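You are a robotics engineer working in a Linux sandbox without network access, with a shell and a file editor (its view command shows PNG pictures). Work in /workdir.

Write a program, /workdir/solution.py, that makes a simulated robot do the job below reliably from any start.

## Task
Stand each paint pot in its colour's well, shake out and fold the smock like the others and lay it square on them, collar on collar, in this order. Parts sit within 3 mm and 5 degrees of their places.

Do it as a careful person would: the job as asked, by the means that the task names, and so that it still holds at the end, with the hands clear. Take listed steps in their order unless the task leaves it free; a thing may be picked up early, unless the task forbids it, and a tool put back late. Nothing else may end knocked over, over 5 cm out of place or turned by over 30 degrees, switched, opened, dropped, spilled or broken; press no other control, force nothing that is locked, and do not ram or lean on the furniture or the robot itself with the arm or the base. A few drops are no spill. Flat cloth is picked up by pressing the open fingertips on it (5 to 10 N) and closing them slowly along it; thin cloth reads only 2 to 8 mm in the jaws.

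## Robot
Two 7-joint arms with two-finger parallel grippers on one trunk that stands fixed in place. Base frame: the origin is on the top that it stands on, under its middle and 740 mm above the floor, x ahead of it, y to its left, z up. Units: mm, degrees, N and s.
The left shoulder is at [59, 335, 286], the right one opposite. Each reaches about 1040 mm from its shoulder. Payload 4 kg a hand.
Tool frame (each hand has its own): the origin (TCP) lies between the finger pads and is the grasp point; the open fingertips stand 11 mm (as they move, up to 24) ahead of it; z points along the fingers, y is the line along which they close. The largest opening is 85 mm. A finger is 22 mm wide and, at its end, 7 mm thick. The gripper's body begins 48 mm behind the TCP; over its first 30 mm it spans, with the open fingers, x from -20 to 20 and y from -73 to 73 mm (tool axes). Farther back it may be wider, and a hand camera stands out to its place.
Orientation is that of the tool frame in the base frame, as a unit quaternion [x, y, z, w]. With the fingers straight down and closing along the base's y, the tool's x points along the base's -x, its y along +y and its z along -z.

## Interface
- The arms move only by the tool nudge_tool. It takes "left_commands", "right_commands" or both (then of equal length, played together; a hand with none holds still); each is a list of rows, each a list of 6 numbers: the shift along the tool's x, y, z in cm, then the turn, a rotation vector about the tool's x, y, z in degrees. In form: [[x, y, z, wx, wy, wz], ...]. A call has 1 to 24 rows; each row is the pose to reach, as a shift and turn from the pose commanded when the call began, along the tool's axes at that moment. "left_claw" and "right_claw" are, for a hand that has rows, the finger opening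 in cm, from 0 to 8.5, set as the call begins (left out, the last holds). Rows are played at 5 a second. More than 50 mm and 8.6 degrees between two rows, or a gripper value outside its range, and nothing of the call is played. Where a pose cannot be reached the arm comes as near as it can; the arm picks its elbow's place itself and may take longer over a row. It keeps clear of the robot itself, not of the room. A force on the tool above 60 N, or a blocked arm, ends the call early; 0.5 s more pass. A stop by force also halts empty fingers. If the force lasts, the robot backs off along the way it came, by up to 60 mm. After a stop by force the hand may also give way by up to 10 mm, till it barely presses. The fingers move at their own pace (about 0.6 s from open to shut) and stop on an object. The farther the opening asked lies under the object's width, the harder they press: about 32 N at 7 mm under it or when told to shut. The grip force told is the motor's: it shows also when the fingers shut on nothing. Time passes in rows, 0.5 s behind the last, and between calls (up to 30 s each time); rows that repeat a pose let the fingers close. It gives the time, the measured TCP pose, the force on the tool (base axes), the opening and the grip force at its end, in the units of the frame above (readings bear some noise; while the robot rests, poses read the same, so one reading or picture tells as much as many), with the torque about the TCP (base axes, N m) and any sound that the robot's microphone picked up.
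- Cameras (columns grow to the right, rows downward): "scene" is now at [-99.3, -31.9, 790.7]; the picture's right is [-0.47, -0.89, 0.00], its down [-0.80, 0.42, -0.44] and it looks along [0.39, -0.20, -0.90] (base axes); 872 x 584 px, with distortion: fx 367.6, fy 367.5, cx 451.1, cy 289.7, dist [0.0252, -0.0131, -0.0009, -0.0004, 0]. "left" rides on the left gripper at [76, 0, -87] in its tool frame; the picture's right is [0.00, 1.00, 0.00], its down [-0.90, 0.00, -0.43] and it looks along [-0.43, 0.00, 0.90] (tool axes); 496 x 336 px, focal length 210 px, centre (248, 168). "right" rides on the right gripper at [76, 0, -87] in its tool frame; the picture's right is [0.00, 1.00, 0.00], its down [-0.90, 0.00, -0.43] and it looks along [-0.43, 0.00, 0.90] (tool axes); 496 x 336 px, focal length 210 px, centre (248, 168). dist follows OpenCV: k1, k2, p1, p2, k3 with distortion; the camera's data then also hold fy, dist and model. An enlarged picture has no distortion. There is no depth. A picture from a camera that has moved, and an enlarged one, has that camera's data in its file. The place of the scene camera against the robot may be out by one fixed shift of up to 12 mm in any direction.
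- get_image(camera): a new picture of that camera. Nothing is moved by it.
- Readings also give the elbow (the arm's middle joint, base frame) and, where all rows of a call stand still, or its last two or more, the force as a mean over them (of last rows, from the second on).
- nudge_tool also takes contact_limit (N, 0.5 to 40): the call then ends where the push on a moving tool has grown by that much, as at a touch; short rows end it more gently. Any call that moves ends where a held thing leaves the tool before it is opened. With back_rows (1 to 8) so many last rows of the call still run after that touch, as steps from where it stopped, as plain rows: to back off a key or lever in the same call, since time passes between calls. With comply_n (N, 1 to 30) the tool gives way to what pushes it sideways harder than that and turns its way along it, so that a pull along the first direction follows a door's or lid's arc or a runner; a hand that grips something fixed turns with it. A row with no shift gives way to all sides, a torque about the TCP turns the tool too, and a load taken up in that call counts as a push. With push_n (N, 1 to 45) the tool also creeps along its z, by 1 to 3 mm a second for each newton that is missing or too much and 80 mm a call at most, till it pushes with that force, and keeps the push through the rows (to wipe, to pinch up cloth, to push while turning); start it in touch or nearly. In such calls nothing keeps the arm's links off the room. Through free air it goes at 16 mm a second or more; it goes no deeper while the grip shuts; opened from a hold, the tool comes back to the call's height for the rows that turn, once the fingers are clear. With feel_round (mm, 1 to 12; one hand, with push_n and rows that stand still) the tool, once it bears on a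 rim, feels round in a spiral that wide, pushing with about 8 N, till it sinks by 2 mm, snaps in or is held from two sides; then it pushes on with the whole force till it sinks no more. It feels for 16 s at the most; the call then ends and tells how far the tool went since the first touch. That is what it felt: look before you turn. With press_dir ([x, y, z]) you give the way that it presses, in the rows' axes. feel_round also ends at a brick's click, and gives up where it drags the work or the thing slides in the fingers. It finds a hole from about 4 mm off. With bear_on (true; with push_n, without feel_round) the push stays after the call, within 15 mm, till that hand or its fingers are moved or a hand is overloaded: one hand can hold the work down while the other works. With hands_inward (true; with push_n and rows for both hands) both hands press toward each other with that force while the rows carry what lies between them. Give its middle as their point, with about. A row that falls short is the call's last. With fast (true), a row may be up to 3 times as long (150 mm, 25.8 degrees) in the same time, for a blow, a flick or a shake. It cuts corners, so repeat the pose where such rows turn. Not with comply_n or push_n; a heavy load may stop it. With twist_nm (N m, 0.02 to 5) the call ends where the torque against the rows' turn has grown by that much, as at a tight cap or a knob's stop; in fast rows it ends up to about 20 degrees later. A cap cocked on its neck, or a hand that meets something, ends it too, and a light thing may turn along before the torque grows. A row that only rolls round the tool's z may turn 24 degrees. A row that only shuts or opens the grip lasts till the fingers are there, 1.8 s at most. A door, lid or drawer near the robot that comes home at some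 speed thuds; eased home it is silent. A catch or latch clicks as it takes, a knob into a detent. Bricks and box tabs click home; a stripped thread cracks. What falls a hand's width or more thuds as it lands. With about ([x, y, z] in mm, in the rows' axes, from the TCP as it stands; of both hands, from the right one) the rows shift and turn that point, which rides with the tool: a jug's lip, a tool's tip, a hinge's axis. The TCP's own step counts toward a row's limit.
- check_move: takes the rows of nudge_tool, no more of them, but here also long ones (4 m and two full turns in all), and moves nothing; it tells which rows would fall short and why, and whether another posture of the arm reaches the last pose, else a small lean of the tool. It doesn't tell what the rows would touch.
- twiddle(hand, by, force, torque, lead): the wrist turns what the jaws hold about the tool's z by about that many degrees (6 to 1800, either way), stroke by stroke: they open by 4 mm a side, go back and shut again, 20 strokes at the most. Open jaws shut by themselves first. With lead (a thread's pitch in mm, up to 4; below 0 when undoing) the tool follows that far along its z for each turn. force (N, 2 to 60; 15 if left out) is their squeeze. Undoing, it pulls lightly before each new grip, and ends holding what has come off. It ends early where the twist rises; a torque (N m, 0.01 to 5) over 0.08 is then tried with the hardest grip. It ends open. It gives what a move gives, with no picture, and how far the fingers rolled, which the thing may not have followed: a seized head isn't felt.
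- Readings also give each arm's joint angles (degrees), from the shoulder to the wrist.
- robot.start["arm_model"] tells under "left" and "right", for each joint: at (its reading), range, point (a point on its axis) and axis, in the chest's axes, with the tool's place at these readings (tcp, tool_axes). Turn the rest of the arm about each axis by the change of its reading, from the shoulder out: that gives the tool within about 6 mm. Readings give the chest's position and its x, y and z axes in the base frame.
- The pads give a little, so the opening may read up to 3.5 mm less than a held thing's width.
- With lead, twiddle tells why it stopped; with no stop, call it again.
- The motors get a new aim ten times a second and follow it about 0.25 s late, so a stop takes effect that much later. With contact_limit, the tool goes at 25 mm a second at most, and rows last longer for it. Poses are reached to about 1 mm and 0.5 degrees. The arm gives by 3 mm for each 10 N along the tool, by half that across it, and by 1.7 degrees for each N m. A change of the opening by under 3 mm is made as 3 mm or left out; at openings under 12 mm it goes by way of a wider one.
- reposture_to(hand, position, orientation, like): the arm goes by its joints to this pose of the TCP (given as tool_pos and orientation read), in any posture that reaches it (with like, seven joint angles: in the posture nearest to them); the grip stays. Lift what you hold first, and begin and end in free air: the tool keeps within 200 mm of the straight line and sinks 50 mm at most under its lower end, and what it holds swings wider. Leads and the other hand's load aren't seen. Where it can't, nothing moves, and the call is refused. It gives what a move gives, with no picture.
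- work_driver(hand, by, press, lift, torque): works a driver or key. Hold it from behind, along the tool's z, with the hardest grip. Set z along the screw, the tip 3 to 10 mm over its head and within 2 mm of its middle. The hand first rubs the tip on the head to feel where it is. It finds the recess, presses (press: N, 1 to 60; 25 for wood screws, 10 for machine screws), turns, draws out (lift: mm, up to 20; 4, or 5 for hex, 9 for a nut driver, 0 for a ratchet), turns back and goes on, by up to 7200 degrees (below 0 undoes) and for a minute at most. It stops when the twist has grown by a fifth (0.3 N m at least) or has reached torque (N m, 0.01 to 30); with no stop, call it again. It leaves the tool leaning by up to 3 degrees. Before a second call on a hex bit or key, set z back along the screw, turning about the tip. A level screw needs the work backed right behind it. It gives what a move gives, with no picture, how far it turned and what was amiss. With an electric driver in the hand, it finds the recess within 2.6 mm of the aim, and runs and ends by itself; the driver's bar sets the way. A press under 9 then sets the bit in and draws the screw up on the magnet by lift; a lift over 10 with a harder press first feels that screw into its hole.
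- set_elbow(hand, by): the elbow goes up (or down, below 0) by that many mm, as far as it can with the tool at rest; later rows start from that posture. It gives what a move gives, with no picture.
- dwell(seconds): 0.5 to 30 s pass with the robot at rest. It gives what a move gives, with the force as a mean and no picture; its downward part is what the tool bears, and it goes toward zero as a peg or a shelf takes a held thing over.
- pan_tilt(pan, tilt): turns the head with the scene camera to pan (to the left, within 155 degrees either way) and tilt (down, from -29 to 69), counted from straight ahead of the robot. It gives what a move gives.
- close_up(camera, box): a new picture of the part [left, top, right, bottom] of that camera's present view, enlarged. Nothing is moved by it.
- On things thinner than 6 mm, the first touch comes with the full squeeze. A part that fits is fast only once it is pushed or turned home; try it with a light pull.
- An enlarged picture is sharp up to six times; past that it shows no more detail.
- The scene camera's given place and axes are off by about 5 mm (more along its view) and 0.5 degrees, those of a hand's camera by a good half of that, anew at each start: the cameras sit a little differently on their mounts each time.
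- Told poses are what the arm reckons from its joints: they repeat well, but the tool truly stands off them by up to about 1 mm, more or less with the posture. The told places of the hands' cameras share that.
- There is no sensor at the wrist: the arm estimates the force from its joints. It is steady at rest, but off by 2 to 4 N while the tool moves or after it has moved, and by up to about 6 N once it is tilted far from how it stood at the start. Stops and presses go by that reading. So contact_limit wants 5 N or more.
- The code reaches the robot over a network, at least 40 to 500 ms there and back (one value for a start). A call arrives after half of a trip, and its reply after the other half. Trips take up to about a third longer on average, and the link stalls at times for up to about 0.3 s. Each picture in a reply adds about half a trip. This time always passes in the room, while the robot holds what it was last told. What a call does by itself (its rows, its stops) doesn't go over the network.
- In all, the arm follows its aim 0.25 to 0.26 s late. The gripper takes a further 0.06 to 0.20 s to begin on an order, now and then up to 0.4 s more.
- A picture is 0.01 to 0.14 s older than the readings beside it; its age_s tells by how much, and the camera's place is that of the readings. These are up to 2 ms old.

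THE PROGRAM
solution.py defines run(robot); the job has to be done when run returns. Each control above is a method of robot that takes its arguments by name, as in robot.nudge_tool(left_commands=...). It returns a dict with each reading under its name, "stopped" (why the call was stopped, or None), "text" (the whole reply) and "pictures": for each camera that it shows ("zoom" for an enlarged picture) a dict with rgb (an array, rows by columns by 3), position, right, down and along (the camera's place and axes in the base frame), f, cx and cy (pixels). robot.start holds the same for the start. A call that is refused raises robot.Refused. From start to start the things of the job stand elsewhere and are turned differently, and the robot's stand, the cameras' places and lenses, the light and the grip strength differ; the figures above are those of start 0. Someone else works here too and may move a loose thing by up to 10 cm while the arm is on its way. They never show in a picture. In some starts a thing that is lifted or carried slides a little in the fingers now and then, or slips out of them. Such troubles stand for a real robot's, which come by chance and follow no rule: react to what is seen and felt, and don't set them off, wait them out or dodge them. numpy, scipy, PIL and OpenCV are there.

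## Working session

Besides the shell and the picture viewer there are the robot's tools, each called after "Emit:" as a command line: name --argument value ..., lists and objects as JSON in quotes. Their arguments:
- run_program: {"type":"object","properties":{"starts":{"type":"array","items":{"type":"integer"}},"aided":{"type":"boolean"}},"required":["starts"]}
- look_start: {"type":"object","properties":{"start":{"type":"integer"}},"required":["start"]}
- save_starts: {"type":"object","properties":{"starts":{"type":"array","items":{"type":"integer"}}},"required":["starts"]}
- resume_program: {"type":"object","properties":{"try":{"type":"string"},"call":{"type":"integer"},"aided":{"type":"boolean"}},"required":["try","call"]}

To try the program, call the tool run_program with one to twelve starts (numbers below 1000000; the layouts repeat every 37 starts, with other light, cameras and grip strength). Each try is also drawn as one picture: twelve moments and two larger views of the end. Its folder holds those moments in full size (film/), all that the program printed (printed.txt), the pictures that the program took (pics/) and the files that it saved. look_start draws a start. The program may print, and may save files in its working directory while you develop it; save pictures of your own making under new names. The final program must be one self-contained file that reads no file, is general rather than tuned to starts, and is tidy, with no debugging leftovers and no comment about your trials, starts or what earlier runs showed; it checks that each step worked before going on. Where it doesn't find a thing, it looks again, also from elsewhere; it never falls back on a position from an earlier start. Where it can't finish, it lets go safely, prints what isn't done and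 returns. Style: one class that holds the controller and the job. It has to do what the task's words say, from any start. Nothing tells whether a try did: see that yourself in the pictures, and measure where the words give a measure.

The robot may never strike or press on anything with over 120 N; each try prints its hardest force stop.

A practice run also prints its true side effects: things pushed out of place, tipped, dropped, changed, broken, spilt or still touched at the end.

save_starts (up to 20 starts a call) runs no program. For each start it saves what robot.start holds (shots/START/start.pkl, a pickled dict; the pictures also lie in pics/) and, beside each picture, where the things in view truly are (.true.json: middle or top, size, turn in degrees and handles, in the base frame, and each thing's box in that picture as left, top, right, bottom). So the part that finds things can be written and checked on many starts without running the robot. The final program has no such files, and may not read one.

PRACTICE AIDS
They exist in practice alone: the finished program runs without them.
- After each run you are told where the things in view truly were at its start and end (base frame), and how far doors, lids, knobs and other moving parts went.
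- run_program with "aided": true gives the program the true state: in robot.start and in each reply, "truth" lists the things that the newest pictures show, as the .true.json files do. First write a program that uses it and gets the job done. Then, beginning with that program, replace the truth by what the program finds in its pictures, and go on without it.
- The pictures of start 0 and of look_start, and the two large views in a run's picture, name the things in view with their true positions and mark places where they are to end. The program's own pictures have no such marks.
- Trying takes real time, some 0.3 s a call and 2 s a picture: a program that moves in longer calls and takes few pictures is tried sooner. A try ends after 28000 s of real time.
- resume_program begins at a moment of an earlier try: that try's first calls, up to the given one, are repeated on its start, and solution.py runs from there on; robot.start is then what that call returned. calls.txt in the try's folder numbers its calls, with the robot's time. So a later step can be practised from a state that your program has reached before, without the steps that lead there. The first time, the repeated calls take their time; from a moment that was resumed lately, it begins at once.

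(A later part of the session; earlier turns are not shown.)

```bash
cd /workdir; cat src/d_cloth.py
```

```text
    # ---------------------------------------------------------------- finding the smocks

    def overlook(self, point, height=560, yaw=0):
        """A close view of what lies round a point, from straight above with the right hand's camera."""
        self.park('left')
        self.travel('right', self.view_pose('right', np.r_[point, 0], height, bearing(self.forward) + yaw), 85, 200)
        return self.look('right')

    def cloth_patches(self, picture, height):
        """Plane points, where the picture shows the table off the pile, and the patches of cloth there."""
        points = grid(picture['position'], 520, 3)
        tones = sample(picture, lifted(points, height))
        known = np.isfinite(tones[..., 0]) & self.on_table(points, 2)
        known &= (abs(local(points, np.r_[self.holder(), bearing(self.forward)])) > [98, 70]).any(-1)
        if self.pile is not None:
            known &= (abs(local(points, self.pile)) > FOLDED / 2 + 20).any(-1)
        cloth = tidy(tidy(yellow(tones) & known, 0, 1), 3, 1)
        return points, known, [patch for patch in blobs(cloth) if patch.sum() > 250]

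    def find_pile(self):
        """Finds the pile's middle and the heading of its collars; true if found."""
        for aside in (-730, -560, -880):
            self.pile = None
            picture = self.overlook(self.holder() + self.spot(80, aside), yaw=-90)
            points, _, patches = self.cloth_patches(picture, PILE_TOP)
            for patch in patches:
                middle, size, angle = cv2.minAreaRect(points[patch].astype(np.float32))
                if patch.sum() * 9 > 0.85 * np.prod(size) and norm(np.sort(size) - FOLDED - 10) < 45:
                    self.pile = np.r_[middle, angle + 90 * (size[1] > size[0])]
                    picture = self.enlarge('right', picture, np.r_[middle, PILE_TOP], 140)
                    self.pile = max(self.pile, self.pile + [0, 0, 180], key=lambda frame: seams(picture, frame))
                    self.keep('pile', picture, pile=self.pile)
                    return True
        return False

    def bench(self):
        """The free stretch of table between the pots and the pile: its left and right end and its depth."""
        corners = placed(grid((0, 0), 1, 2).reshape(-1, 2) * (FOLDED / 2 + 20), self.pile)
        depth = self.far - self.shoulder['right'][:2] @ self.forward - 88
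        return self.holder() @ self.leftward - 105, (corners @ self.leftward).max(), depth

    def find_smock(self):
        """The points of the loose smock, those of its outline, and whether its painted front is up; None if not found."""
        left, right, _ = self.bench()
        bench = self.spot(self.far - 210, (left + right) / 2)
        for point in (self.smock, bench, self.pile[:2] - 300 * self.forward, bench - 300 * self.forward):
            for _ in range(3):
                behind = abs(wrap(bearing(point - self.shoulder['right'][:2]) - bearing(self.forward))) > 70
                picture = self.overlook(point, yaw=-90 * behind)
                points, known, patches = self.cloth_patches(picture, 8)
                if not patches:
                    break
                self.smock = points[patches[0]].mean(0)
                if norm(self.smock - point) < 90:
                    self.keep('smock', picture, pile=self.pile, far=self.far, forward=self.forward)
                    inner = points[cv2.erode(patches[0].astype(np.uint8), disc(4)) > 0]
                    r, g, b = sample(picture, lifted(inner[None], 8))[0].T
                    paint = ((g < 0.62 * r) | (g > r) | (b > 0.62 * g)).sum()
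                    self.note('paint', paint)
                    return points[patches[0]], outline_of(points, known, patches[0]), paint > 40
                point = self.smock
        return None

    # ---------------------------------------------------------------- handling cloth

    def pinch_poses(self, hand, point, closing, later=np.zeros(6)):
        """Costs and poses, the best first, for a pinch with the jaws closing about along a heading.

        The wrist must be able to follow a later change of the pose.
        """
        options = []
        for twist, side, pitch in itertools.product(range(-60, 61, 15), (90, -90), range(-32, 33, 8)):
            p = pose(point, point[2], closing + twist + side, heading(closing + twist + side) * pitch)
            roll, last = (self.posture(hand, q)[3] for q in (p, p + later))
            if abs(roll) < 140 and abs(roll + later[3] + wrap(last - roll - later[3])) < 155:
                if self.in_reach(hand, p) and self.in_reach(hand, p + [0, 0, 40, 0, 0, 0]):
                    options.append((abs(twist) / 15 + abs(pitch) / 10 + abs(roll) / 200 + heading(p[3]) @ self.leftward / 2, p))
        return sorted(options, key=lambda option: option[0])

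    def pinch_at(self, grips, opening):
        """Pinches with each hand at its grip (the arguments of pinch_poses); true if all hold."""
        choices = itertools.product(*(self.pinch_poses(h, *grip) for h, grip in grips.items()))
        for choice in sorted(choices, key=lambda choice: sum(cost for cost, _ in choice)):
            poses = {h: p for h, (_, p) in zip(grips, choice)}
            if len(poses) == 1 or self.gap(poses) > ARM_GAP:
                self.note('pinch', poses)
                return self.pinch(poses, opening)
        return False

    def pinch(self, poses, opening):
        """Presses open fingertips on the cloth and shuts them; true if each hand has some."""
        for hand in poses:
            self.raise_elbow(hand)
        ways = {}
        for hand, p in poses.items():
            here = self.where(hand)
            ways[hand] = [pose(here, max(here[2], 130), here[3], here[4:]), pose(p, 130, p[3], p[4:]), p]
        if not self.move(ways, dict.fromkeys(poses, opening)):
            return False
        for _ in range(4):
            self.grip(dict.fromkeys(poses), 3, push_n=7)
            if min(self.state[h + '_wrist_force'][2] for h in poses) > 4:
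                break
        self.grip(dict.fromkeys(poses, 0), 2, push_n=7)
        return self.holds_cloth(*poses)

    def holds_cloth(self, *hands):
        return all(self.width(hand) > 0.9 for hand in hands)

    def release(self, hands, way=np.zeros(2)):
        """Lets the cloth go, strokes its end down along a way and lifts the hands off it."""
        self.grip(dict.fromkeys(hands, 30), 2)
        self.move({h: [self.where(h) + np.r_[way * s, z, 0, 0, 0] for s, z in ((30, 4), (40, 30), (40, 110))] for h in hands},
                  step=28)

    def shake(self, hands):
        """Flaps what the hands hold to and fro."""
        swings = [np.r_[self.forward * 55, -25, 0, 0, 0], np.r_[self.forward * -25, 15, 0, 0, 0]]
        self.play({h: [self.where(h) + s for s in swings * 3] + [self.where(h)] * 5 for h in hands}, fast=True)

    def take_ends(self, cells):
        """Lifts the smock by a tip, trails it on the table and takes the farthest tip as well; true if both are held."""
        left, right, _ = self.bench()
        tip = cells[norm(cells - cells.mean(0)).argmax()]
        tip = cells[norm(cells - tip) < 32].mean(0)
        if not self.pinch_at({'right': (lifted(tip, 7), bearing(tip - cells.mean(0)) + 90)}, 45):
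            return False
        base, along = self.shoulder['right'][:2], bearing(self.forward)
        start = self.spot(self.far - 90, left + 65)
        way = [pose(cells.mean(0), 300, self.where('right')[3])]
        for angle in np.linspace(bearing(cells.mean(0) - base), bearing(start - base), 4)[:-1]:
            way.append(pose(base + heading(angle) * np.clip(norm(cells.mean(0) - base), 380, 500), 620, angle))
        self.move({'right': way + [pose(start, 600, along - 30)]})
        self.move({'right': [pose(start, 400, along - 60), pose(self.spot(self.far - 150, left - 455), 200, along - 90)]})
        if not self.holds_cloth('right'):
            return False
        self.travel('left', self.view_pose('left', np.r_[self.spot(self.far - 140, left - 110), 0], 450, along - 90), 85)
        picture = self.look('left')
        self.keep('tail', picture, pile=self.pile, far=self.far, forward=self.forward)
        points, _, patches = self.cloth_patches(picture, 8)
        if not patches:
            return False
        cells = points[patches[0]]
        tip = cells[norm(cells - self.where('right')[:2]).argmax()]
        tip = cells[norm(cells - tip) < 30].mean(0)
        return self.pinch_at({'left': (lifted(tip, 7), along)}, 45)

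    def carry(self, ahead, heights, span, middle, yaws, lean=0):
        """Poses of both hands, this far apart along the table, at their places past its edge and their heights."""
        ahead, heights = np.broadcast_to(ahead, 2), np.broadcast_to(heights, 2)
        return {h: pose(self.spot(self.far + ahead[i], middle + (0.5 - i) * span), heights[i], yaws[i], lean * self.forward)
                for i, h in enumerate(HANDS)}

    def follow(self, stations, **options):
        return self.move({h: [station[h] for station in stations] for h in HANDS}, **options)

    def shake_out(self, middle, rise, longest):
        """Lifts the smock past the table's edge, pulls it taut and shakes it; gives the span and yaws, or None."""
        first, second = (self.where(h) for h in HANDS)
        turn = wrap(bearing(self.leftward) - bearing(first[:2] - second[:2]))
        yaws = [first[3] + turn, second[3] + turn]
        span = norm(first[:3] - second[:3]) - 15
        self.move({h: pose(p, max(p[2], 150), p[3]) for h, p in zip(HANDS, (first, second))})
        self.follow([self.carry(-60, 400 + rise, span, middle, yaws), self.carry(55, 420 + rise, span, middle, yaws)], rest=2)
        if not self.holds_cloth(*HANDS):
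            return None
        self.follow([self.carry(55, 420 + rise, longest, middle, yaws)], step=6, contact_limit=5)
        span = norm(self.where('left')[:2] - self.where('right')[:2]) - 10
        self.follow([self.carry(55, 420 + rise, span, middle, yaws)])
        self.shake(HANDS)
        self.note('span', span)
        self.keep('hang', self.look('scene'))
        return (span, yaws) if self.holds_cloth(*HANDS) else None

    def lay_open(self):
        """Shakes out the smock that both hands hold and draws it in over the table's edge."""
        left, right, depth = self.bench()
        middle = left - 255
        held = self.shake_out(middle, np.zeros(2), 540)
        if held:
            span, yaws = held
            end = -min(depth, 360)
            short = min(span, left - right - 30)
            self.follow([self.carry(40, 230, span, middle, yaws), self.carry(-170, 200, span, middle, yaws),
                         self.carry(end + 20, 70, span, middle, yaws),
                         self.carry(end, 14, short, min(middle + (span - short) / 2, left - 15 - short / 2), yaws)], step=35)
            self.smock = self.spot(self.far - 190, middle)
        self.release(HANDS)

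    def side_grips(self, frame, side, cells):
        """Point and closing heading of the pinches at one side's hem corner and on top of its sleeve."""
        flat = local(cells, frame) * [side, 1]
        corner = flat[((flat @ [1, -1]) - 3 * np.maximum(norm(flat - HALF_OUTLINE[1]) - 50, 0)).argmax()]
        corner = placed(flat[norm(flat - corner) < 28].mean(0) * [side, 1], frame)
        normal = heading(55)
        for lateral in range(SLEEVE_GRIP, 140, -5):
            seam = np.array([lateral, np.interp(lateral, *HALF_OUTLINE[[5, 4]].T)])
            strip = flat[(abs((flat - seam) @ across(normal)) < 5) & (norm(flat - seam) < 40)]
            seam = placed((seam + (((strip - seam) @ normal).max(initial=-40) - 8) * normal) * [side, 1], frame)
            if self.on_table(seam, 22):
                break
        grips = [(lifted(corner, 7), frame[2] - 90 * side), (lifted(seam, 7), frame[2] - 55 * side)]
        return dict(zip(HANDS, sorted(grips, key=lambda grip: -grip[0][:2] @ self.leftward)))

    def lay_side(self, frame, grips):
        """Shakes out the smock that is held by one side, draws it in over the table's edge and folds that side in."""
        left, _, depth = self.bench()
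        collar_left = heading(frame[2]) @ self.leftward > 0
        sleeve = local(grips['left' if collar_left else 'right'][0][:2], frame)
        rise = np.array([collar_left, not collar_left]) * (abs(sleeve[0]) - 138)
        middle = left - (275 if collar_left else 205)
        held = self.shake_out(middle, rise, 370)
        if held:
            span, yaws = held[0] - 16, held[1]
            fold = max(-355, -depth)
            self.follow([self.carry(40, 230 + rise, span, middle, yaws), self.carry(-170, 200 + rise, span, middle, yaws),
                         self.carry(fold, 95 + 1.3 * rise, span, middle, yaws)], step=35)
            self.keep('drag', self.look('scene'))
            landing = fold + 38 + rise
            self.follow([self.carry(fold, 48 + rise, span, middle, yaws, -5),
                         self.carry(landing - 15, 32 + rise / 3, span, middle, yaws, -28),
                         self.carry(landing, 18, span, middle, yaws, -35)], step=18)
            self.keep('land', self.look('scene'))
            self.smock = self.spot(self.far + fold + 150, left - 245)
        self.release(HANDS, self.forward)
        return bool(held)

    def fold_over(self, line, pull, height=18):
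        """Draws the pinched smock along the table, folds what is held over a line (offset, heading) on it and lets go."""
        ways = {}
        for hand in HANDS:
            here = self.where(hand)
            way = mirrored(here[:2], *line)[0] - here[:2]
            start = here[:2] + pull
            ways[hand] = [pose(here[:2] + 0.1 * pull, 35, here[3], here[4:]), pose(start, 35, here[3])]
            ways[hand] += [pose(start + share * way, height + rise * norm(way) / 2, here[3], -lean * way / norm(way))
                           for share, rise, lean in ((0.2, 0.5, 0), (0.5, 0.7, 10), (0.8, 0.4, 28), (1, 0, 35))]
        self.move({h: way[:2] for h, way in ways.items()}, step=30)
        self.keep('pull', self.look('scene'))
        self.move({h: way[2:] for h, way in ways.items()}, step=22)
        self.keep('over', self.look('scene'))
        held = self.holds_cloth(*HANDS)
        self.release(HANDS, way / norm(way))
        return held

    def lane(self):
        """Where the collar end is to lie when the smock is folded: between the holder and the table's edge."""
        ahead = self.far - 118
        shoulder = self.shoulder['left'][:2]
        return self.spot(ahead, shoulder @ self.leftward - np.sqrt(595 ** 2 - (ahead - shoulder @ self.forward) ** 2))

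    def fold_side(self, frame, side, crease, cells):
        """Folds in the far side of a smock that lies face down with its near side folded in."""
        if not self.pinch_at(self.side_grips(frame, side, cells), 30):
            return False
        middle = mirrored(cells.mean(0), crease[0] - FOLDED[0] / 2, crease[1])
        middle = (middle[0] + cells.mean(0)) / 2
        return self.fold_over((crease[0] - FOLDED[0] - 8, crease[1]), self.forward * ((self.lane() - middle) @ self.forward))

    def end_grips(self, frame, width, height, later):
        """Pinches at both corners of a folded smock's end (the frame's origin); the left hand takes the far one."""
        points = sorted(placed([[side * (width / 2 - 17), 8] for side in (-1, 1)], frame), key=lambda point: -point @ self.forward)
        return {h: (lifted(point, height), frame[2], later(h, point)) for h, point in zip(HANDS, points)}

    def fold_hem(self, frame, size):
        """Draws a strip (with its frame at the middle of the hem) into the lane and folds its hem up to the collar."""
        along = heading(frame[2])
        pull = self.lane() - placed([0, size[1]], frame)
        pull += self.forward * ((self.lane() - frame[:2] - pull) @ self.forward)
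        crease = size[1] - FOLDED[1] + 8
        later = np.r_[pull + 2 * crease * along, 0, 0, -35 * along]
        return (self.pinch_at(self.end_grips(frame, size[0], 14, lambda *_: later), 30)
                and self.fold_over((frame[:2] @ along + crease, frame[2]), pull, 26))

    def fetch_pile(self, frame, size):
        """Slides the pile on its board to where both hands reach it, by pressing on it."""
        aside = min(placed([0, size[1]], frame) @ self.leftward - 135, self.holder() @ self.leftward - 255)
        ahead, spare = self.pile[:2] @ self.forward, 0.2 * abs(aside - self.pile[:2] @ self.leftward)
        ahead = min(np.clip(self.shoulder['right'][:2] @ self.forward + 300, ahead - spare, ahead + spare), self.far - 135)
        goal = np.r_[self.spot(ahead, aside), self.pile[2] + wrap(bearing(-self.forward) - self.pile[2])]
        first, last = (pose(pile, PILE_TOP - 11, pile[2] + 180) for pile in (self.pile, goal))
        self.travel('right', first + [0, 0, 50, 0, 0, 0], 85)
        self.move({'right': first}, step=15)
        for _ in range(2):
            self.grip({'right': None}, 3, push_n=14)
        last[2] = self.where('right')[2]
        self.move({'right': last}, step=20, push_n=14)
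        self.move({'right': self.where('right') + [0, 0, 90, 0, 0, 0]})
        self.pile = goal

    def stack(self, frame, size):
        """Lifts the folded smock by its fold (the frame's origin), turns it over and draws it onto the pile."""
        turn = wrap(self.pile[2] - frame[2] + 180)

        def later(hand, point):
            return np.r_[self.pile[:2] + 60 * heading(self.pile[2]) - frame[:2], 0, turn - 30, 0, 0]

        if not self.pinch_at(self.end_grips(frame, size[0], 24, later), 45):
            return False
        first = {h: self.where(h) for h in HANDS}
        span = norm(first['left'][:2] - first['right'][:2]) + 2

        def station(middle, z, angle, lean=0):
            return {h: pose(middle + side * span / 2 * heading(frame[2] + 90 + angle), z, first[h][3] + angle * (1 - 30 / turn),
                            lean * heading(frame[2] + angle)) for h, side in zip(HANDS, (1, -1))}

        lift = [station(placed([0, s], frame), z, 0) for s, z in ((25, 70), (70, 150), (130, 230), (140, 300))]
        outward = -heading(self.pile[2])
        near = self.pile[:2] - 155 * outward
        swing = [station(placed([0, 140], frame) * (1 - share) + near * share, 305, turn * min(1, 1.5 * share)) for share in (1 / 3, 2 / 3, 1)]
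        self.follow(lift, step=30)
        self.keep('lift', self.look('scene'))
        self.follow(swing, step=30, rest=4)
        self.keep('swing', self.look('scene'))
        end = size[1] / 2 - 8
        lay = [station(self.pile[:2] + s * outward, PILE_TOP + z, turn, lean)
               for s, z, lean in ((-155, 195, 0), (-100, 190, 0), (end - 125, 150, 0), (end - 55, 95, 12), (end - 15, 45, 25), (end, 20, 30))]
        self.follow(lay[:3], step=20)
        self.keep('brush', self.look('scene'))
        self.follow(lay[3:], step=20)
        self.keep('laid', self.look('scene'))
        held = self.holds_cloth(*HANDS)
        self.release(HANDS, outward)
        return held

    def push_pile(self, goal):
        """Pushes the pile's board by the long edge that faces away from a goal frame, with the hand open."""
        side = np.sign((goal[:2] - self.pile[:2]) @ heading(self.pile[2] + 90))

        def behind(frame, gap, z):
            way = side * heading(frame[2] + 90)
            return pose(frame[:2] - way * (PILE_BOARD[0] / 2 + 11 + gap), z, bearing(-way), 8 * way)

        self.travel('right', behind(self.pile, 20, 120), 85, 170)
        self.move({'right': behind(self.pile, 20, -9)}, step=20)
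        self.move({'right': [behind(self.pile, 0, -9), behind(goal, 0, -9)]}, step=16)
        self.move({'right': [behind(goal, 15, -9), behind(goal, 30, 170)]})
        self.pile = goal
```

```bash
cd /workdir; cat src/c_pots.py; cat src/z_note.py
```

```text
    # ---------------------------------------------------------------- finding pots and wells

    def find_wells(self, picture):
        """The rough middle of each coloured well that the picture shows in the beech holder."""
        points = grid((300, 0), 500, 2)
        tones = sample(picture, lifted(points, HOLDER_TOP))
        beech = (coloured(tones, 'beech') & self.on_table(points, 20)).astype(np.float32)
        near = cv2.filter2D(beech, -1, disc(45) / disc(45).sum())
        holder = norm(points - points.reshape(-1, 2)[near.argmax()]) < 130
        inner = np.pad(disc(12), 4).astype(np.float32)
        outer = disc(16) - np.pad(disc(13), 3).astype(np.float32)
        surround = cv2.filter2D(beech, -1, outer / outer.sum())
        wells = {}
        for colour in COLOURS:
            mask = tidy(coloured(tones, colour), 2, 1).astype(np.float32)
            score = (cv2.filter2D(mask, -1, inner / inner.sum() - outer / outer.sum()) + surround / 2) * holder
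            if score.max() > 0.8:
                wells[colour] = points.reshape(-1, 2)[score.argmax()]
        return wells

    def find_pots(self, picture):
        """The rough middle of each pot that the picture shows outside its well."""
        middle = np.mean(list(self.wells.values()), 0)
        points = grid(middle, 600, 2.5)
        tones = sample(picture, lifted(points, 28))
        free = self.on_table(points, -45)
        for well in self.wells.values():
            free &= norm(points - well) > RING_RADIUS + 7
        pots = {}
        for colour in set(COLOURS) - self.seated:
            found = [points[b] for b in blobs(tidy(coloured(tones, colour) & free, 5, 3))]
            found = [p.mean(0) for p in found if 100 < len(p) < 620 and norm(p - p.mean(0)).max() < 52]
            found = [p for p in found if norm(p - [-30, 0]) > 115]
            if found:
                pots[colour] = min(found, key=lambda p: norm(p - self.pots.get(colour, middle)))
        return pots

    def survey(self):
        """Finds the table and the wells with the head camera, turning it if need be; true if found."""
        for view in (None, (0, 60), (-30, 55), (25, 55)):
            if view:
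                self.call('pan_tilt', pan=view[0], tilt=view[1])
            picture = self.look('scene')
            if self.find_table(picture):
                self.wells = self.find_wells(picture)
                if len(self.wells) == len(COLOURS):
                    return True
        return False

    def holder(self):
        return np.mean(list(self.wells.values()), 0)

    def ring(self, picture, colour):
        """The middle of a well's ring in a close view, or None."""
        centre, clearness = fit_circle(picture, np.r_[self.wells[colour], HOLDER_TOP], 8, [HOLE_RADIUS, RING_RADIUS])
        inside = coloured(sample(picture, lifted(grid(centre, 16, 2), HOLDER_TOP)), colour)
        self.note('ring', colour, centre, round(clearness, 2), inside.mean().round(2))
        return centre[:2] if clearness > 0.4 and inside.mean() > 0.25 else None

    def calibrate(self, hand):
        """Finds how a hand's camera sits on its mount, and the wells, from three views of the holder."""
        rough = self.holder()
        outward = bearing(rough - self.shoulder[hand][:2])
        sightings = []
        for turn, height in ((-75, 280), (0, 400), (75, 280), (0, 250)):
            self.travel(hand, self.view_pose(hand, np.r_[self.holder(), HOLDER_TOP], height, outward + turn), 85)
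            picture = self.look(hand)
            self.wells.update(self.find_wells(picture))
            picture = self.enlarge(hand, picture, np.r_[self.holder(), HOLDER_TOP], 100)
            rings = {colour: self.ring(picture, colour) for colour in COLOURS}
            sightings += [(picture, COLOURS.index(colour), project(picture, np.r_[centre, HOLDER_TOP]))
                          for colour, centre in rings.items() if centre is not None]

        def misfit(unknown):
            wells = lifted(unknown[6:].reshape(-1, 2), HOLDER_TOP)
            off = [(project(self.corrected(picture, unknown[:6]), wells[index]) - pixel) / picture['f'] * 260
                   for picture, index, pixel in sightings]
            return np.concatenate(off + [unknown[:3] / 30, unknown[3:6] / 3])

        if len(sightings) < 10 or len({index for _, index, _ in sightings}) < len(COLOURS):
            return False
        fit = least_squares(misfit, np.r_[np.zeros(6), np.ravel([self.wells[c] for c in COLOURS])],
                            loss='cauchy', f_scale=0.5)
        self.wells = dict(zip(COLOURS, fit.x[6:].reshape(-1, 2)))
        if not self.mount_error:
            self.scene_shift = np.r_[self.holder() - rough, 0]
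            self.far += self.scene_shift[:2] @ self.forward
        self.mount_error[hand] = fit.x[:6]
        self.note('calibrate', hand, len(sightings), fit.x, np.abs(fit.fun[:-6]).max(), self.scene_shift)
        return True

    def hover(self, hand, point, yaw=None, carrying=False):
        """Brings a hand's camera straight over a point, facing a way that keeps the point in view."""
        outward = bearing(point - self.shoulder[hand][:2])
        yaws = [outward + turn for turn in (0, 50, -50, 90, -90, 130, -130)]
        if yaw is not None:
            yaws.insert(0, yaw)
        poses = [self.camera_pose(hand, point, 215, angle, 5) for angle in yaws]
        poses = [p for p in poses if p[4:] @ heading(p[3]) > 0 and norm(p[:2]) > 125] or poses
        self.travel(hand, min(poses, key=lambda p: max(norm(p[4:]), 12)), None if carrying else 85, CARRY_HEIGHT)
        return self.look(hand)

    def measure_pot(self, hand, colour):
        """A pot's middle and, if it lies, the heading of its lid; None if it isn't where it was seen."""
        guess = self.pots[colour]
        for _ in range(4):
            picture = self.hover(hand, guess)
            points = grid(guess, 150, 1.5)
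            mask = coloured(sample(picture, lifted(points, 35)), colour) & self.on_table(points, -45)
            mask &= norm(points - self.wells[colour]) > RING_RADIUS + 4
            found = [points[b] for b in blobs(tidy(tidy(mask, 1, 3), 7, 5))]
            found = [p.mean(0) for p in found if 200 < len(p) < 2200]
            guess = min(found, key=lambda p: norm(p - guess), default=guess)
            if norm(guess - picture['position'][:2]) < 13:
                zoom = self.enlarge(hand, picture, np.r_[guess, 35], 45)
                lid, roundness = fit_circle(zoom, np.r_[guess, POT_HEIGHT + 5], 8 if found else 18, [LID_RADIUS], True)
                barrel, straightness = fit_lying_pot(zoom, guess)
                self.note('pot', colour, lid, round(roundness, 2), barrel, round(straightness, 2))
                if max(roundness, straightness) < 0.5:
                    return None
                around = sample(zoom, lifted(grid(guess, 32, 4), 0))
                on_wood = coloured(around, 'wood').sum() > coloured(around, 'table').sum() and self.on_table(guess, 40)
                if roundness < straightness:
                    return np.r_[barrel[:2], LID_RADIUS + BOARD_TOP * on_wood], barrel[3]
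                foot = min((0, BOARD_TOP, HOLDER_TOP)[int(on_wood):], key=lambda z: abs(z + POT_HEIGHT - lid[2]))
                return np.r_[lid[:2], foot + POT_HEIGHT / 2], None
        return None

    # ---------------------------------------------------------------- moving pots

    def room(self, p, opening, colour):
        """How far the hand at a pose stays from the mast and from all pots but one."""
        half = opening / 2
        hand = [[x, side * y, z] for side in (-1, 1) for x, y, z in (
            (-11, half + 3, -1), (11, half + 3, -1), (0, half + 14, -9), (-11, half + 14, -9), (11, half + 14, -9),
            (0, half + 22, -35), (0, 60, -72), (95, 20, -99), (60, 20, -99), (-55, 20, -106), (80, 45, -150))]
        points = p[:3] + hand @ axes(p).T
        others = [self.wells[c] if c in self.seated else self.pots.get(c) for c in COLOURS if c != colour]
        gaps = [np.maximum(norm(points[:, :2] - other) - LID_RADIUS, points[:, 2] - 58).min()
                for other in others if other is not None]
        return min(gaps + [norm(points[:, :2]).min() - 75])

    def best_pose(self, hand, colour, point, pitch, yaws, opening):
        """Of the poses with the pads on a point, the one with most room and least twist, and its cost."""
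        best = (np.inf, None)
        for yaw in yaws:
            p = pose(point, point[2], yaw, heading(yaw) * pitch)
            p[:3] += PAD_TO_TIP * axes(p)[:, 2]
            roll = abs(self.posture(hand, p)[3])
            if roll < 150 and self.in_reach(hand, p) and self.in_reach(hand, p + [0, 0, 70, 0, 0, 0]):
                cost = roll / 30 + 3 * max(0, 9 - self.room(p, opening, colour))
                cost += sum(60 for h, q in self.blocked if h == hand and self.stride(p, q, 30, 22) < 1)
                best = min(best, (cost, p), key=lambda option: option[0])
        return best

    def free_spots(self, colour):
        """Bare places on the table, with room to turn a pot, that both arms reach."""
        spots = grid(self.holder(), 420, 35).reshape(-1, 2)
        beside = abs((spots - self.holder()) @ self.leftward)
        good = self.on_table(spots, 110) & (beside > 210) & (beside < 360) & (norm(spots) > 270)
        good &= (spots - self.holder()) @ self.forward > -60
        for other in set(self.pots) - self.seated - {colour}:
            good &= norm(spots - self.pots[other]) > 160
        return sorted(spots[good], key=lambda spot: norm(spot - [330, 0]))[:4]

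    @staticmethod
    def righting_grip(middle, lid):
        """Pad point, pitch and yaws of the slanted grip from which a lying pot can be turned upright."""
        return np.r_[middle[:2] + 12 * heading(lid), LID_RADIUS + 3], -35, [lid]

    def routes(self, hand, colour, middle, lid):
        """Ways to bring a pot nearer to its well: cost, pick and place pose, width, and whether it is the well."""
        around = np.arange(0, 360, 15)
        spots = self.free_spots(colour)
        pitches = (0, 10, -10, 20, -20, 30)
        legs = []
        if lid is None:
            for pitch in pitches:
                pick = (middle + [0, 0, PAD_HEIGHT - POT_HEIGHT / 2], pitch, around, 38)
                legs.append((0, pick, (np.r_[self.wells[colour], WELL_FLOOR + PAD_HEIGHT], pitch, around), True))
                legs += [(40, pick, (np.r_[spot, PAD_HEIGHT], pitch, around), False) for spot in spots[:1]]
        else:
            for spot in spots[:2]:
                fit = np.array([self.best_pose(hand, colour, *self.righting_grip(spot, a), 48)[0] < 9 for a in around])
                headings = around[fit & np.roll(fit, 1) & np.roll(fit, -1)]
                for pitch, turn in itertools.product(pitches, (0, 90, 180, 270)):
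                    height = LID_RADIUS + 5 + abs(pitch) / 6
                    width = POT_HEIGHT if turn % 180 else 37
                    pick = (middle + [0, 0, height - LID_RADIUS], pitch, [lid + turn], width)
                    legs.append((width, pick, (np.r_[spot, height], pitch, headings + turn), False))
            if middle[2] < LID_RADIUS + 1 and norm(middle[:2] - self.holder()) > 190:
                pick = (*self.righting_grip(middle, lid), 38)
                legs += [(0, pick, (np.r_[spot, POT_HEIGHT / 2 + 12], 55, around), False) for spot in spots]
        for cost, (pads, pitch, yaws, width), place, home in legs:
            first = self.best_pose(hand, colour, pads, pitch, yaws, width + 10)
            second = self.best_pose(hand, colour, *place, width + 8)
            yield cost + abs(pitch) / 3 + first[0] + second[0], first[1], second[1], width, home

    def take_pot(self, hand, pick, width):
        """Grips a pot and lifts it; true if it is in the fingers."""
        back = -axes(pick)[:, 2]
        above = pick + np.r_[back * 45, 0, 0, 0]
        if not (self.travel(hand, above, width + 12, CARRY_HEIGHT) and self.move({hand: pick}, step=12)):
            self.blocked.append((hand, pick))
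            return False
        self.grip({hand: width - 9}, 2)
        return (abs(self.width(hand) - width) < 5
                and self.move({hand: pose(pick, CARRY_HEIGHT, pick[3], pick[4:])}, step=25)
                and abs(self.width(hand) - width) < 5)

    def holds_pot(self, hand):
        return self.width(hand) > 32

    def lower(self, hand, place, gap):
        """Lowers a held pot, slowly over the last gap, till it bears; gives how far above the place that is."""
        above = place + [0, 0, gap, 0, 0, 0]
        if self.travel(hand, above + [0, 0, 15, 0, 0, 0], height=CARRY_HEIGHT) and self.move({hand: above}, step=8, rest=1):
            self.move({hand: place - [0, 0, 6, 0, 0, 0]}, step=3, contact_limit=6)
        elif self.holds_pot(hand):
            self.blocked.append((hand, place))
        return self.where(hand)[2] - place[2]

    def let_go(self, hand, opening):
        """Opens the fingers a little and draws them back along their own axis."""
        here = self.where(hand)
        self.grip({hand: opening}, 2)
        clear = here - np.r_[axes(here)[:, 2] * 40, 0, 0, 0]
        self.move({hand: [clear, pose(clear, max(clear[2], CARRY_HEIGHT), clear[3], clear[4:])]}, step=30)

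    def aim_pot(self, hand, colour, place, slack):
        """The place pose set right by a look at the well and at the held pot; None if the pot has slid."""
        picture = self.hover(hand, self.wells[colour], place[3], True)
        if not self.holds_pot(hand):
            return None
        self.wells[colour] = self.find_wells(picture).get(colour, self.wells[colour])
        centre = self.ring(self.enlarge(hand, picture, np.r_[self.wells[colour], HOLDER_TOP], 35), colour)
        if centre is None:
            return None
        self.wells[colour] = centre
        here = self.where(hand)
        upright = axes(place) @ axes(here).T
        frame = upright.T @ Rotation.from_euler('z', place[3], degrees=True).as_matrix()
        foot = here[:3] - PAD_TO_TIP * axes(here)[:, 2] - PAD_HEIGHT * frame[:, 2]
        shift, clearness = fit_held_pot(self.enlarge(hand, picture, foot + [0, 0, 25], 35), foot, frame)
        self.note('held', colour, shift, round(clearness, 2))
        if clearness > 0.45:
            if norm(shift) > slack:
                return None
            foot = foot + frame[:, ::2] @ shift
        return np.r_[np.r_[centre, WELL_FLOOR] - upright @ (foot - here[:3]), place[3:]]

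    def seat_pot(self, hand, colour, place, slack):
        """Lowers the held pot into its well, feeling for it if it meets the rim; true once it is in."""
        goal = self.aim_pot(hand, colour, place, slack)
        if goal is None:
            return False
        depth = HOLDER_TOP - WELL_FLOOR
        if self.lower(hand, goal, depth + 4) > depth - 2.5 and self.holds_pot(hand):
            self.note('rim', colour, self.where(hand) - goal)
            self.grip({hand: None}, 2, push_n=7, feel_round=3, press_dir=(-axes(goal)[2]).tolist())
        self.note('seat', colour, self.where(hand) - goal)
        self.wells[colour] = self.wells[colour] + (self.where(hand) - goal)[:2]
        return self.holds_pot(hand) and self.where(hand)[2] - goal[2] < depth - 2.5

    def put_aside(self, hand, colour, pick, tip_over):
        """Sets the held pot down on a free spot, upright or else so slanted that it comes to lie."""
        pitch = pick[4:] @ heading(pick[3])
        height, pitch = (33, max(pitch, 0) + 62) if tip_over else (PAD_HEIGHT, pitch)
        options = [self.best_pose(hand, colour, np.r_[spot, height], pitch, np.arange(0, 360, 15), 50)
                   for spot in self.free_spots(colour)]
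        cost, place = min(options, key=lambda option: option[0], default=(np.inf, None))
        self.lower(hand, pick if cost == np.inf else place, 20)

    def stands_in_well(self, hand, colour):
        """Looks from a slant, which tells a pot in the well from an empty well or one on its rim."""
        top, yaw = np.r_[self.wells[colour], WELL_FLOOR + POT_HEIGHT], self.where(hand)[3]
        self.travel(hand, self.camera_pose(hand, top[:2] + 70 * heading(yaw), 240, yaw), height=CARRY_HEIGHT)
        lid, roundness = fit_circle(self.enlarge(hand, self.look(hand), top, 40), top, 4, [LID_RADIUS], True)
        self.note('seated', colour, lid - top, round(roundness, 2))
        return roundness > 0.4 and norm(lid[:2] - top[:2]) < 6 and abs(lid[2] - top[2]) < 6

    def look_for_pots(self):
        """Parks both hands and looks for the pots, with the head and then from above with the hands."""
        for hand in HANDS:
            self.park(hand)
        self.pots = self.find_pots(self.look('scene'))
        for hand, ahead, aside in (('left', 120, 200), ('right', 120, -200), ('right', -60, -60)):
            if len(self.pots) + len(self.seated) < len(COLOURS):
                point = self.holder() + self.spot(ahead, aside)
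                self.travel(hand, self.view_pose(hand, np.r_[point, 0], 520, bearing(self.forward)), 85)
                self.pots = {**self.find_pots(self.look(hand)), **self.pots}
                self.park(hand)

    def advance_pot(self, colour, earlier_moves):
        """Takes a pot one move nearer to its well; false if it has to be looked for again."""
        def cheapest(hand, middle, lid):
            route = min(self.routes(hand, colour, middle, lid), key=lambda r: r[0], default=(np.inf,))
            return (route[0] + 4 * (hand != self.last_hand), hand) + route[1:]

        hand = min(cheapest(h, np.r_[self.pots[colour], 27], None) for h in HANDS)[1]
        for _ in HANDS:
            self.park(OTHER[hand])
            found = self.measure_pot(hand, colour)
            if not found:
                return False
            self.last_hand, self.pots[colour] = hand, found[0][:2]
            cost, hand, *route = min(cheapest(h, *found) for h in HANDS)
            if hand == self.last_hand:
                break
        self.note('route', colour, cost, hand, route)
        if cost == np.inf or hand != self.last_hand:
            return False
        pick, place, width, home = route
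        if not self.take_pot(hand, pick, width):
            if self.holds_pot(hand):
                self.lower(hand, pick, 5)
            self.let_go(hand, width + 12)
            return False
        if found[1] is None:
            self.lid_width = max(self.lid_width, self.width(hand))
        upside_down = found[1] is None and self.width(hand) < self.lid_width - 1.6
        if home and not upside_down and self.seat_pot(hand, colour, place, 4 + earlier_moves):
            self.let_go(hand, 46)
            if self.stands_in_well(hand, colour):
                self.seated.add(colour)
                del self.pots[colour]
            return colour in self.seated
        if self.holds_pot(hand) and (home or upside_down):
            self.put_aside(hand, colour, pick, upside_down)
        elif self.holds_pot(hand):
            self.lower(hand, place, 14)
        arrived, here = self.holds_pot(hand), self.where(hand)
        self.pots[colour] = (here[:3] - PAD_TO_TIP * axes(here)[:, 2])[:2]
        self.let_go(hand, width + 14)
        return arrived

    def stand_pots(self):
        """Stands every pot in its well; true if all are there."""
        for hand in HANDS:
            self.park(OTHER[hand])
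            if not (self.calibrate(hand) or self.calibrate(hand)):
                return False
        self.look_for_pots()
        moves = dict.fromkeys(COLOURS, 0)
        while waiting := [c for c in self.pots if moves[c] < 10]:
            colour = min(waiting, key=lambda c: (not 0 < moves[c] < 5, norm(self.pots[c] - self.holder())))
            if not self.advance_pot(colour, moves[colour]):
                self.look_for_pots()
            moves[colour] += 1
        return len(self.seated) == len(COLOURS)

    def note(self, *things):
        pass
```

```bash
cd /workdir; cat dev/build.py dev/res.py dev/trace.py dev/c3.py dev/show.py dev/last.py; ls runs; ls runs/031_start1 | head -30; cat dev/x5.py
```

```text
import sys, glob
src=''.join(open(f).read() for f in sorted(glob.glob('/workdir/src/*.py')))
open('/workdir/dev/job.py','w').write(src)
if len(sys.argv)>1:
    if sys.argv[1]=='final': open('/workdir/solution.py','w').write(src)
    else: open('/workdir/solution.py','w').write(src+'\n'+open('/workdir/dev/trace.py').read()+open('/workdir/dev/res.py').read()+'\n'+open(sys.argv[1]).read())
import glob
def resumed(robot):
    j = Traced(robot)
    best = (1e9, None)
    for f in glob.glob('/workdir/runs/*/memo_*.pkl'):
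        if int(f.split('/')[3][:3]) < 29: continue
        near = [g for g in glob.glob(f.rsplit('/', 1)[0] + '/[0-9]*.pkl') if abs(int(g.rsplit('/', 1)[1][:3]) - int(f[-7:-4])) <= 1]
        m = pickle.load(open(f, 'rb'))
        s = m.get('at') or (pickle.load(open(near[-1], 'rb'))['state'] if near else None)
        if s is None: continue
        d = sum(norm(np.subtract(s[h + '_tool_pos'], robot.start[h + '_tool_pos'])) for h in HANDS) + abs(s['t'] - robot.start['t'])
        best = min(best, (d, f))
    j.recall(best[1]); log('MEMO', best)
    return j
def watch(j, target, frm=-100, dist=330, lean=65):
    """puts the left hand where its camera sees the target from the side"""
    d = np.r_[heading(frm) * np.sin(np.radians(lean)), -np.cos(np.radians(lean))]
    tip = np.array(target, float) - d * dist + [0, 0, 0]
    j.travel('left', pose(tip, max(tip[2], 90), frm, heading(frm) * lean), 85, 200)
def snap(j, name, target=None, reach=170, cam='left'):
    p = j.call('get_image', camera=cam)['pictures'][cam]
    if target is not None:
        c = project(p, np.array(target, float)); r = reach * p['f'] / norm(np.array(target) - p['position'])
        h, w = p['rgb'].shape[:2]
        box = [max(0, c[0] - r * 1.3), max(0, c[1] - r * .9), min(w, c[0] + r * 1.3), min(h, c[1] + r * .9)]
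        if box[2] - box[0] > 20 and box[3] - box[1] > 20:
            p = j.call('close_up', camera=cam, box=[int(x) for x in box])['pictures']['zoom']
    p['rgb'] = cv2.resize(p['rgb'], (496, int(496 * p['rgb'].shape[0] / p['rgb'].shape[1])))
    j.keep(name, p, raw=True)
def tell(j, what):
    t = [t for t in j.truth or [] if 'smock' in t['name']]
    log('TRUTH', what, t)
def final(j):
    j.keep('final', j.overlook(j.pile[:2], 450, -90), centre=j.pile[:2], z=70, reach=180); tell(j, 'final')
import time, pickle, os
np.set_printoptions(precision=1, suppress=True, linewidth=220)
def log(*a, **k):
    with open('log.txt', 'a') as f: print(*a, file=f)
class Traced(Job):
    n = 0; truth = None; quiet = False; t0 = time.time()
    def __init__(s, robot):
        if 'arm_model' not in robot.start:
            robot.start['arm_model'] = pickle.load(open('/workdir/shots/1/start.pkl', 'rb'))['arm_model']
        s.truth = robot.start.get('truth')
        super().__init__(robot)
    def call(s, control, **k):
        t = time.time()
        try: o = super().call(control, **k)
        except s.robot.Refused as e:
            log(f'[-] {control} REFUSED {e}', flush=True); raise
        s.n += 1
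        if o.get('truth'): s.truth = o['truth']
        msg = f'[{s.n}] {control} {k.get("camera", "")} real={time.time()-t:.1f}/{time.time()-s.t0:.0f}'
        if 'left_tool_pos' in o:
            msg += f' t={o["t"]} {o["stopped"] or ""} ' + ' '.join(f'{a}={v}' for a, v in k.items() if 'commands' not in a and a not in ('position', 'orientation', 'like'))
            for h in HANDS:
                if h+'_commands' in k or k.get('hand') == h:
                    msg += f'\n      {h[0].upper()} n={len(k.get(h+"_commands", []))} {s.where(h)} w={o[h+"_grip_width"]} F={o[h+"_wrist_force"]} q={[round(x) for x in o[h+"_joint angles"]]}'
            extra = [l for l in o['text'].split('\n') if l.split(':')[0] not in o and l != o['stopped']]
            if extra: msg += '\n      ' + ' | '.join(extra)
        elif control == 'check_move': msg += ' ' + o['text']
        log(msg)
        return o
    def move(s, ways, *a, **k):
        ok = super().move(ways, *a, **k)
        if not ok: log('   SHORT', {h: (w if isinstance(w, np.ndarray) else w[-1]) for h, w in ways.items()}, flush=True)
        return ok
    def note(s, *things): log('NOTE', *things)
    def keep(s, name, picture, **more):
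        p = {k: v for k, v in picture.items() if k != 'tones'}
        p.update(more, truth=s.truth, table=dict(s.table_colour), state={k: v for k, v in s.state.items() if k != 'pictures'})
        pickle.dump(p, open(f'{s.n:03d}_{name}.pkl', 'wb'))
    def memo(s):
        s.grip({'right': None})
        s.at = {k: s.state[k] for k in ('t', 'left_tool_pos', 'right_tool_pos')}
        pickle.dump({k: v for k, v in s.__dict__.items() if k not in ('robot', 'state', 'truth')}, open(f'memo_{s.n:03d}.pkl', 'wb'))
    def recall(s, path):
        s.__dict__.update(pickle.load(open(path, 'rb')))
def tell(j, what):
    t = [t for t in j.truth or [] if 'own_corners' in t]
    log('TRUTH', what, t)
def finish(j, cells, frame, crease, side):
    if not j.pinch_both(j.side_grips(frame, side, cells)): return print('far pinch failed')
    j.fold_over(HANDS, (crease[0] - FOLDED[0] - 8, crease[1]))
    cells = j.find_smock()[0]; tell(j, 'strip'); j.memo()
    frame, size = boxed(cells, frame[2]); log('NOTE strip', frame, size)
    if not j.fold_hem(frame, size[1]): return print('hem failed')
    cells = j.find_smock()[0]; tell(j, 'pack')
    frame, size = boxed(cells, frame[2]); log('NOTE pack', frame, size); j.memo()
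    print('stack', j.stack(frame), size)
    j.keep('final', j.overlook(j.pile[:2], 450, -90), centre=j.pile[:2], z=70, reach=180); tell(j, 'final')
def loop(j, rounds=0):
    for _ in range(7):
        cells, outline, front = j.find_smock(); tell(j, 'look'); j.memo()
        frame, crease, misfit = fit_smock(outline, long_sides(cells))
        log('NOTE fit', frame, np.array(crease), misfit, front, len(cells) * 9 / 100)
        side = min((1, -1), key=lambda s: mirrored(placed([[160 * s, 0], [190 * s, 338]], frame), *crease)[1].max())
        if misfit > 8 or len(cells) * 9 < 60000:
            rounds = 0
            if j.take_ends(cells): j.lay_open()
            else: j.release(HANDS)
        elif rounds >= 2 and not front:
            return finish(j, cells, frame, crease, side)
        else:
            grips = j.side_grips(frame, side, cells)
            if j.pinch_both(grips): rounds = (rounds + 1) * j.lay_side(frame, grips)
            else: j.release(HANDS)
def run(robot):
    j = Traced(robot)
    j.survey()
    for h in HANDS: j.unwind(h)
    print('pots', j.stand_pots())
    j.find_pile(); log('NOTE pile', j.pile, j.bench())
    j.smock = j.pile[:2] - 300 * j.forward
    loop(j)
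"""montage of a run's kept pictures: ortho views for hand pictures, crops for scene pictures"""
from t_fit import *
ims=[]
for pat in sys.argv[3:]:
  for f in sorted(glob.glob('/workdir/runs/'+pat+'.pkl')):
    if 'memo' in f: continue
    j,p=load(f)
    name=f.split('runs/')[1][:-4].replace('_start','/')
    sm=[t for t in p['truth'] or [] if 'own_corners' in t]
    if p['rgb'].shape[1]==872:
        hands=np.mean([p['state'][h+'_tool_pos'] for h in HANDS],0) if 'one' not in f else np.array(p['state']['right_tool_pos'])
        c=project(p,hands-[0,0,40]).astype(int); x=np.clip(c[0]-140,0,872-280); y=np.clip(c[1]-140,0,584-280)
        im=cv2.resize(p['rgb'][y:y+280,x:x+280,::-1],(550,550),interpolation=cv2.INTER_CUBIC)
    elif p.get('raw'):
        im=np.pad(p['rgb'][...,::-1],((80,80),(0,0),(0,0))).copy()
    else:
        z=p.get('z',8)
        c=p.get('centre')
        if c is None:
            points,known,patches=j.cloth_patches(p,8) if 'pile' not in f else (None,None,None)
            c=points[patches[0]].mean(0) if patches else j.pile[:2]
        reach=p.get('reach',280)
        im,px=view(j,p,np.array(c),reach,z,reach/275)
        for t in sm:
            for a in px(np.array(t['own_corners'])[:,:2]): cv2.circle(im,tuple(a),4,(0,255,0),1)
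        for a in px(np.array(p.get('marks',np.zeros((0,2))))): cv2.circle(im,tuple(a),3,(0,0,255),-1)
        for k in range(0,2*reach,100): cv2.line(im,(int(k*275/reach),544),(int(k*275/reach),550),(255,0,0),2)
    if sm: name+=f" z{sm[0]['top_z']:.0f}"
    cv2.putText(im,name,(4,22),0,.7,(255,0,255),2); ims.append(im)
mont(ims,int(sys.argv[1]),int(sys.argv[2]))
"""python last.py RUN starts n : the last n top views (smock/final) of each start"""
import sys,glob,subprocess
run,starts,n=sys.argv[1],sys.argv[2].split(','),int(sys.argv[3])
kinds=sys.argv[5].split(',') if len(sys.argv)>5 else ['smock','final']
pats=[]
for s in starts:
    fs=[f for f in sorted(glob.glob(f'/workdir/runs/{run}_start{s}/[0-9]*.pkl')) if any(f.endswith('_'+k+'.pkl') for k in kinds)][-n:]
    fs=fs[:1]*(n-len(fs))+fs
    pats+=[f[14:-4] for f in fs]
subprocess.run(['python','show.py',str(n),sys.argv[4] if len(sys.argv)>4 else '1800']+pats,cwd='/workdir/dev')
002_start1
004_start1
005_start1
006_start1
007_start1
008_start1
009_start1
010_start1
011_start1
012_start1
013_start1
014_start1
015_start1
016_start1
017_start1
018_start1
019_start1
020_start1
021_start1
022_start0
022_start10
022_start11
022_start4
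022_start6
022_start8
023_start0
023_start1
023_start4
023_start6
024_start0
024_start1
024_start4
024_start6
025_start0
025_start10
025_start13
025_start24
025_start6
025_start8
026_start0
026_start10
026_start13
026_start17
026_start24
026_start28
026_start30
026_start8
027_start24
027_start8
028_start1
028_start20
028_start22
028_start34
028_start6
028_start9
029_start20
029_start22
029_start6
029_start9
030_start20
031_start1
031_start20
031_start22
031_start34
031_start6
031_start9
032_start1
033_start1
034_start1
035_start1
036_start22
036_start24
036_start34
037_start24
037_start34
133_pile.pkl
135_smock.pkl
145_tail.pkl
155_hang.pkl
161_smock.pkl
171_hang.pkl
173_drag.pkl
175_land.pkl
182_smock.pkl
192_hang.pkl
194_drag.pkl
196_land.pkl
201_smock.pkl
207_over.pkl
212_smock.pkl
219_overone.pkl
226_smock.pkl
232_scoopone.pkl
237_carryone.pkl
239_layone.pkl
243_final.pkl
calls.txt
film
film.png
log.txt
memo_136.pkl
memo_162.pkl
memo_183.pkl
memo_202.pkl
memo_213.pkl
def board(j):
    picture = j.overlook(j.pile[:2], 560, -90)
    zoom = j.enlarge('right', picture, np.r_[j.pile[:2], 9], 190)
    b, c = fit_board(zoom, j.pile); j.pile = b
    t = [(t['centre'][:2], t['yaw']) for t in j.truth if t['name'] in ('smock board', 'folded smock')]
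    print('board', b, round(c, 2), t)
    return b
def run(robot):
    j = Traced(robot)
    j.survey()
    for h in HANDS: j.unwind(h)
    j.find_pile(); print('pile', j.pile)
    b = board(j)
    n = heading(b[2] - 90)   # toward the left
    # press and drag
    for force in (10, 25):
        p = pose(b[:2] + n * 113, 3, bearing(n) if abs(j.posture('right', pose(b[:2] + n * 113, 3, bearing(n)))[3]) < 150 else bearing(-n))
        j.travel('right', p + [0, 0, 60, 0, 0, 0], 85); j.move({'right': p}, step=15)
        for _ in range(2): j.grip({'right': None}, 3, push_n=force)
        p = j.where('right')
        j.move({'right': p + np.r_[n * 60, 0, 0, 0, 0]}, step=10, push_n=force); print('drag', force, j.state['right_wrist_force'], j.where('right') - p)
        j.move({'right': j.where('right') + [0, 0, 100, 0, 0, 0]})
        b = board(j); n = heading(b[2] - 90)
    def push(b, goal, side):
        n0, n1 = (side * heading(f[2] - 90) for f in (b, goal))
        at = lambda f, n, gap, z: pose(f[:2] - n * (121 + gap), z, bearing(-n), 8 * n)
        flip = 180 * (max(abs(j.posture('right', at(f, n, 0, 0))[3]) for f, n in ((b, n0), (goal, n1))) > 160)
        way = [at(b, n0, 22, 80), at(b, n0, 22, -9), at(b, n0, 0, -9), at(goal, n1, 0, -9), at(goal, n1, 15, -9), at(goal, n1, 30, 120)]
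        way = [p + [0, 0, 0, flip, 0, 0] for p in way]
        j.travel('right', way[0], 85)
        j.move({'right': way[1]}, step=20)
        j.move({'right': way[2:4]}, step=14); print('push', flip, j.state['right_wrist_force'], j.where('right'), way[3])
        j.move({'right': way[4:]})
        j.pile = goal
    goal = np.r_[j.spot(b[:2] @ j.forward + 30, j.holder() @ j.leftward - 290), bearing(-j.forward)]
    goal[2] = b[2] + wrap(goal[2] - b[2])
    print('goal', goal)
    push(b, goal, 1); c = board(j)
    push(c, b, -1); board(j)
```

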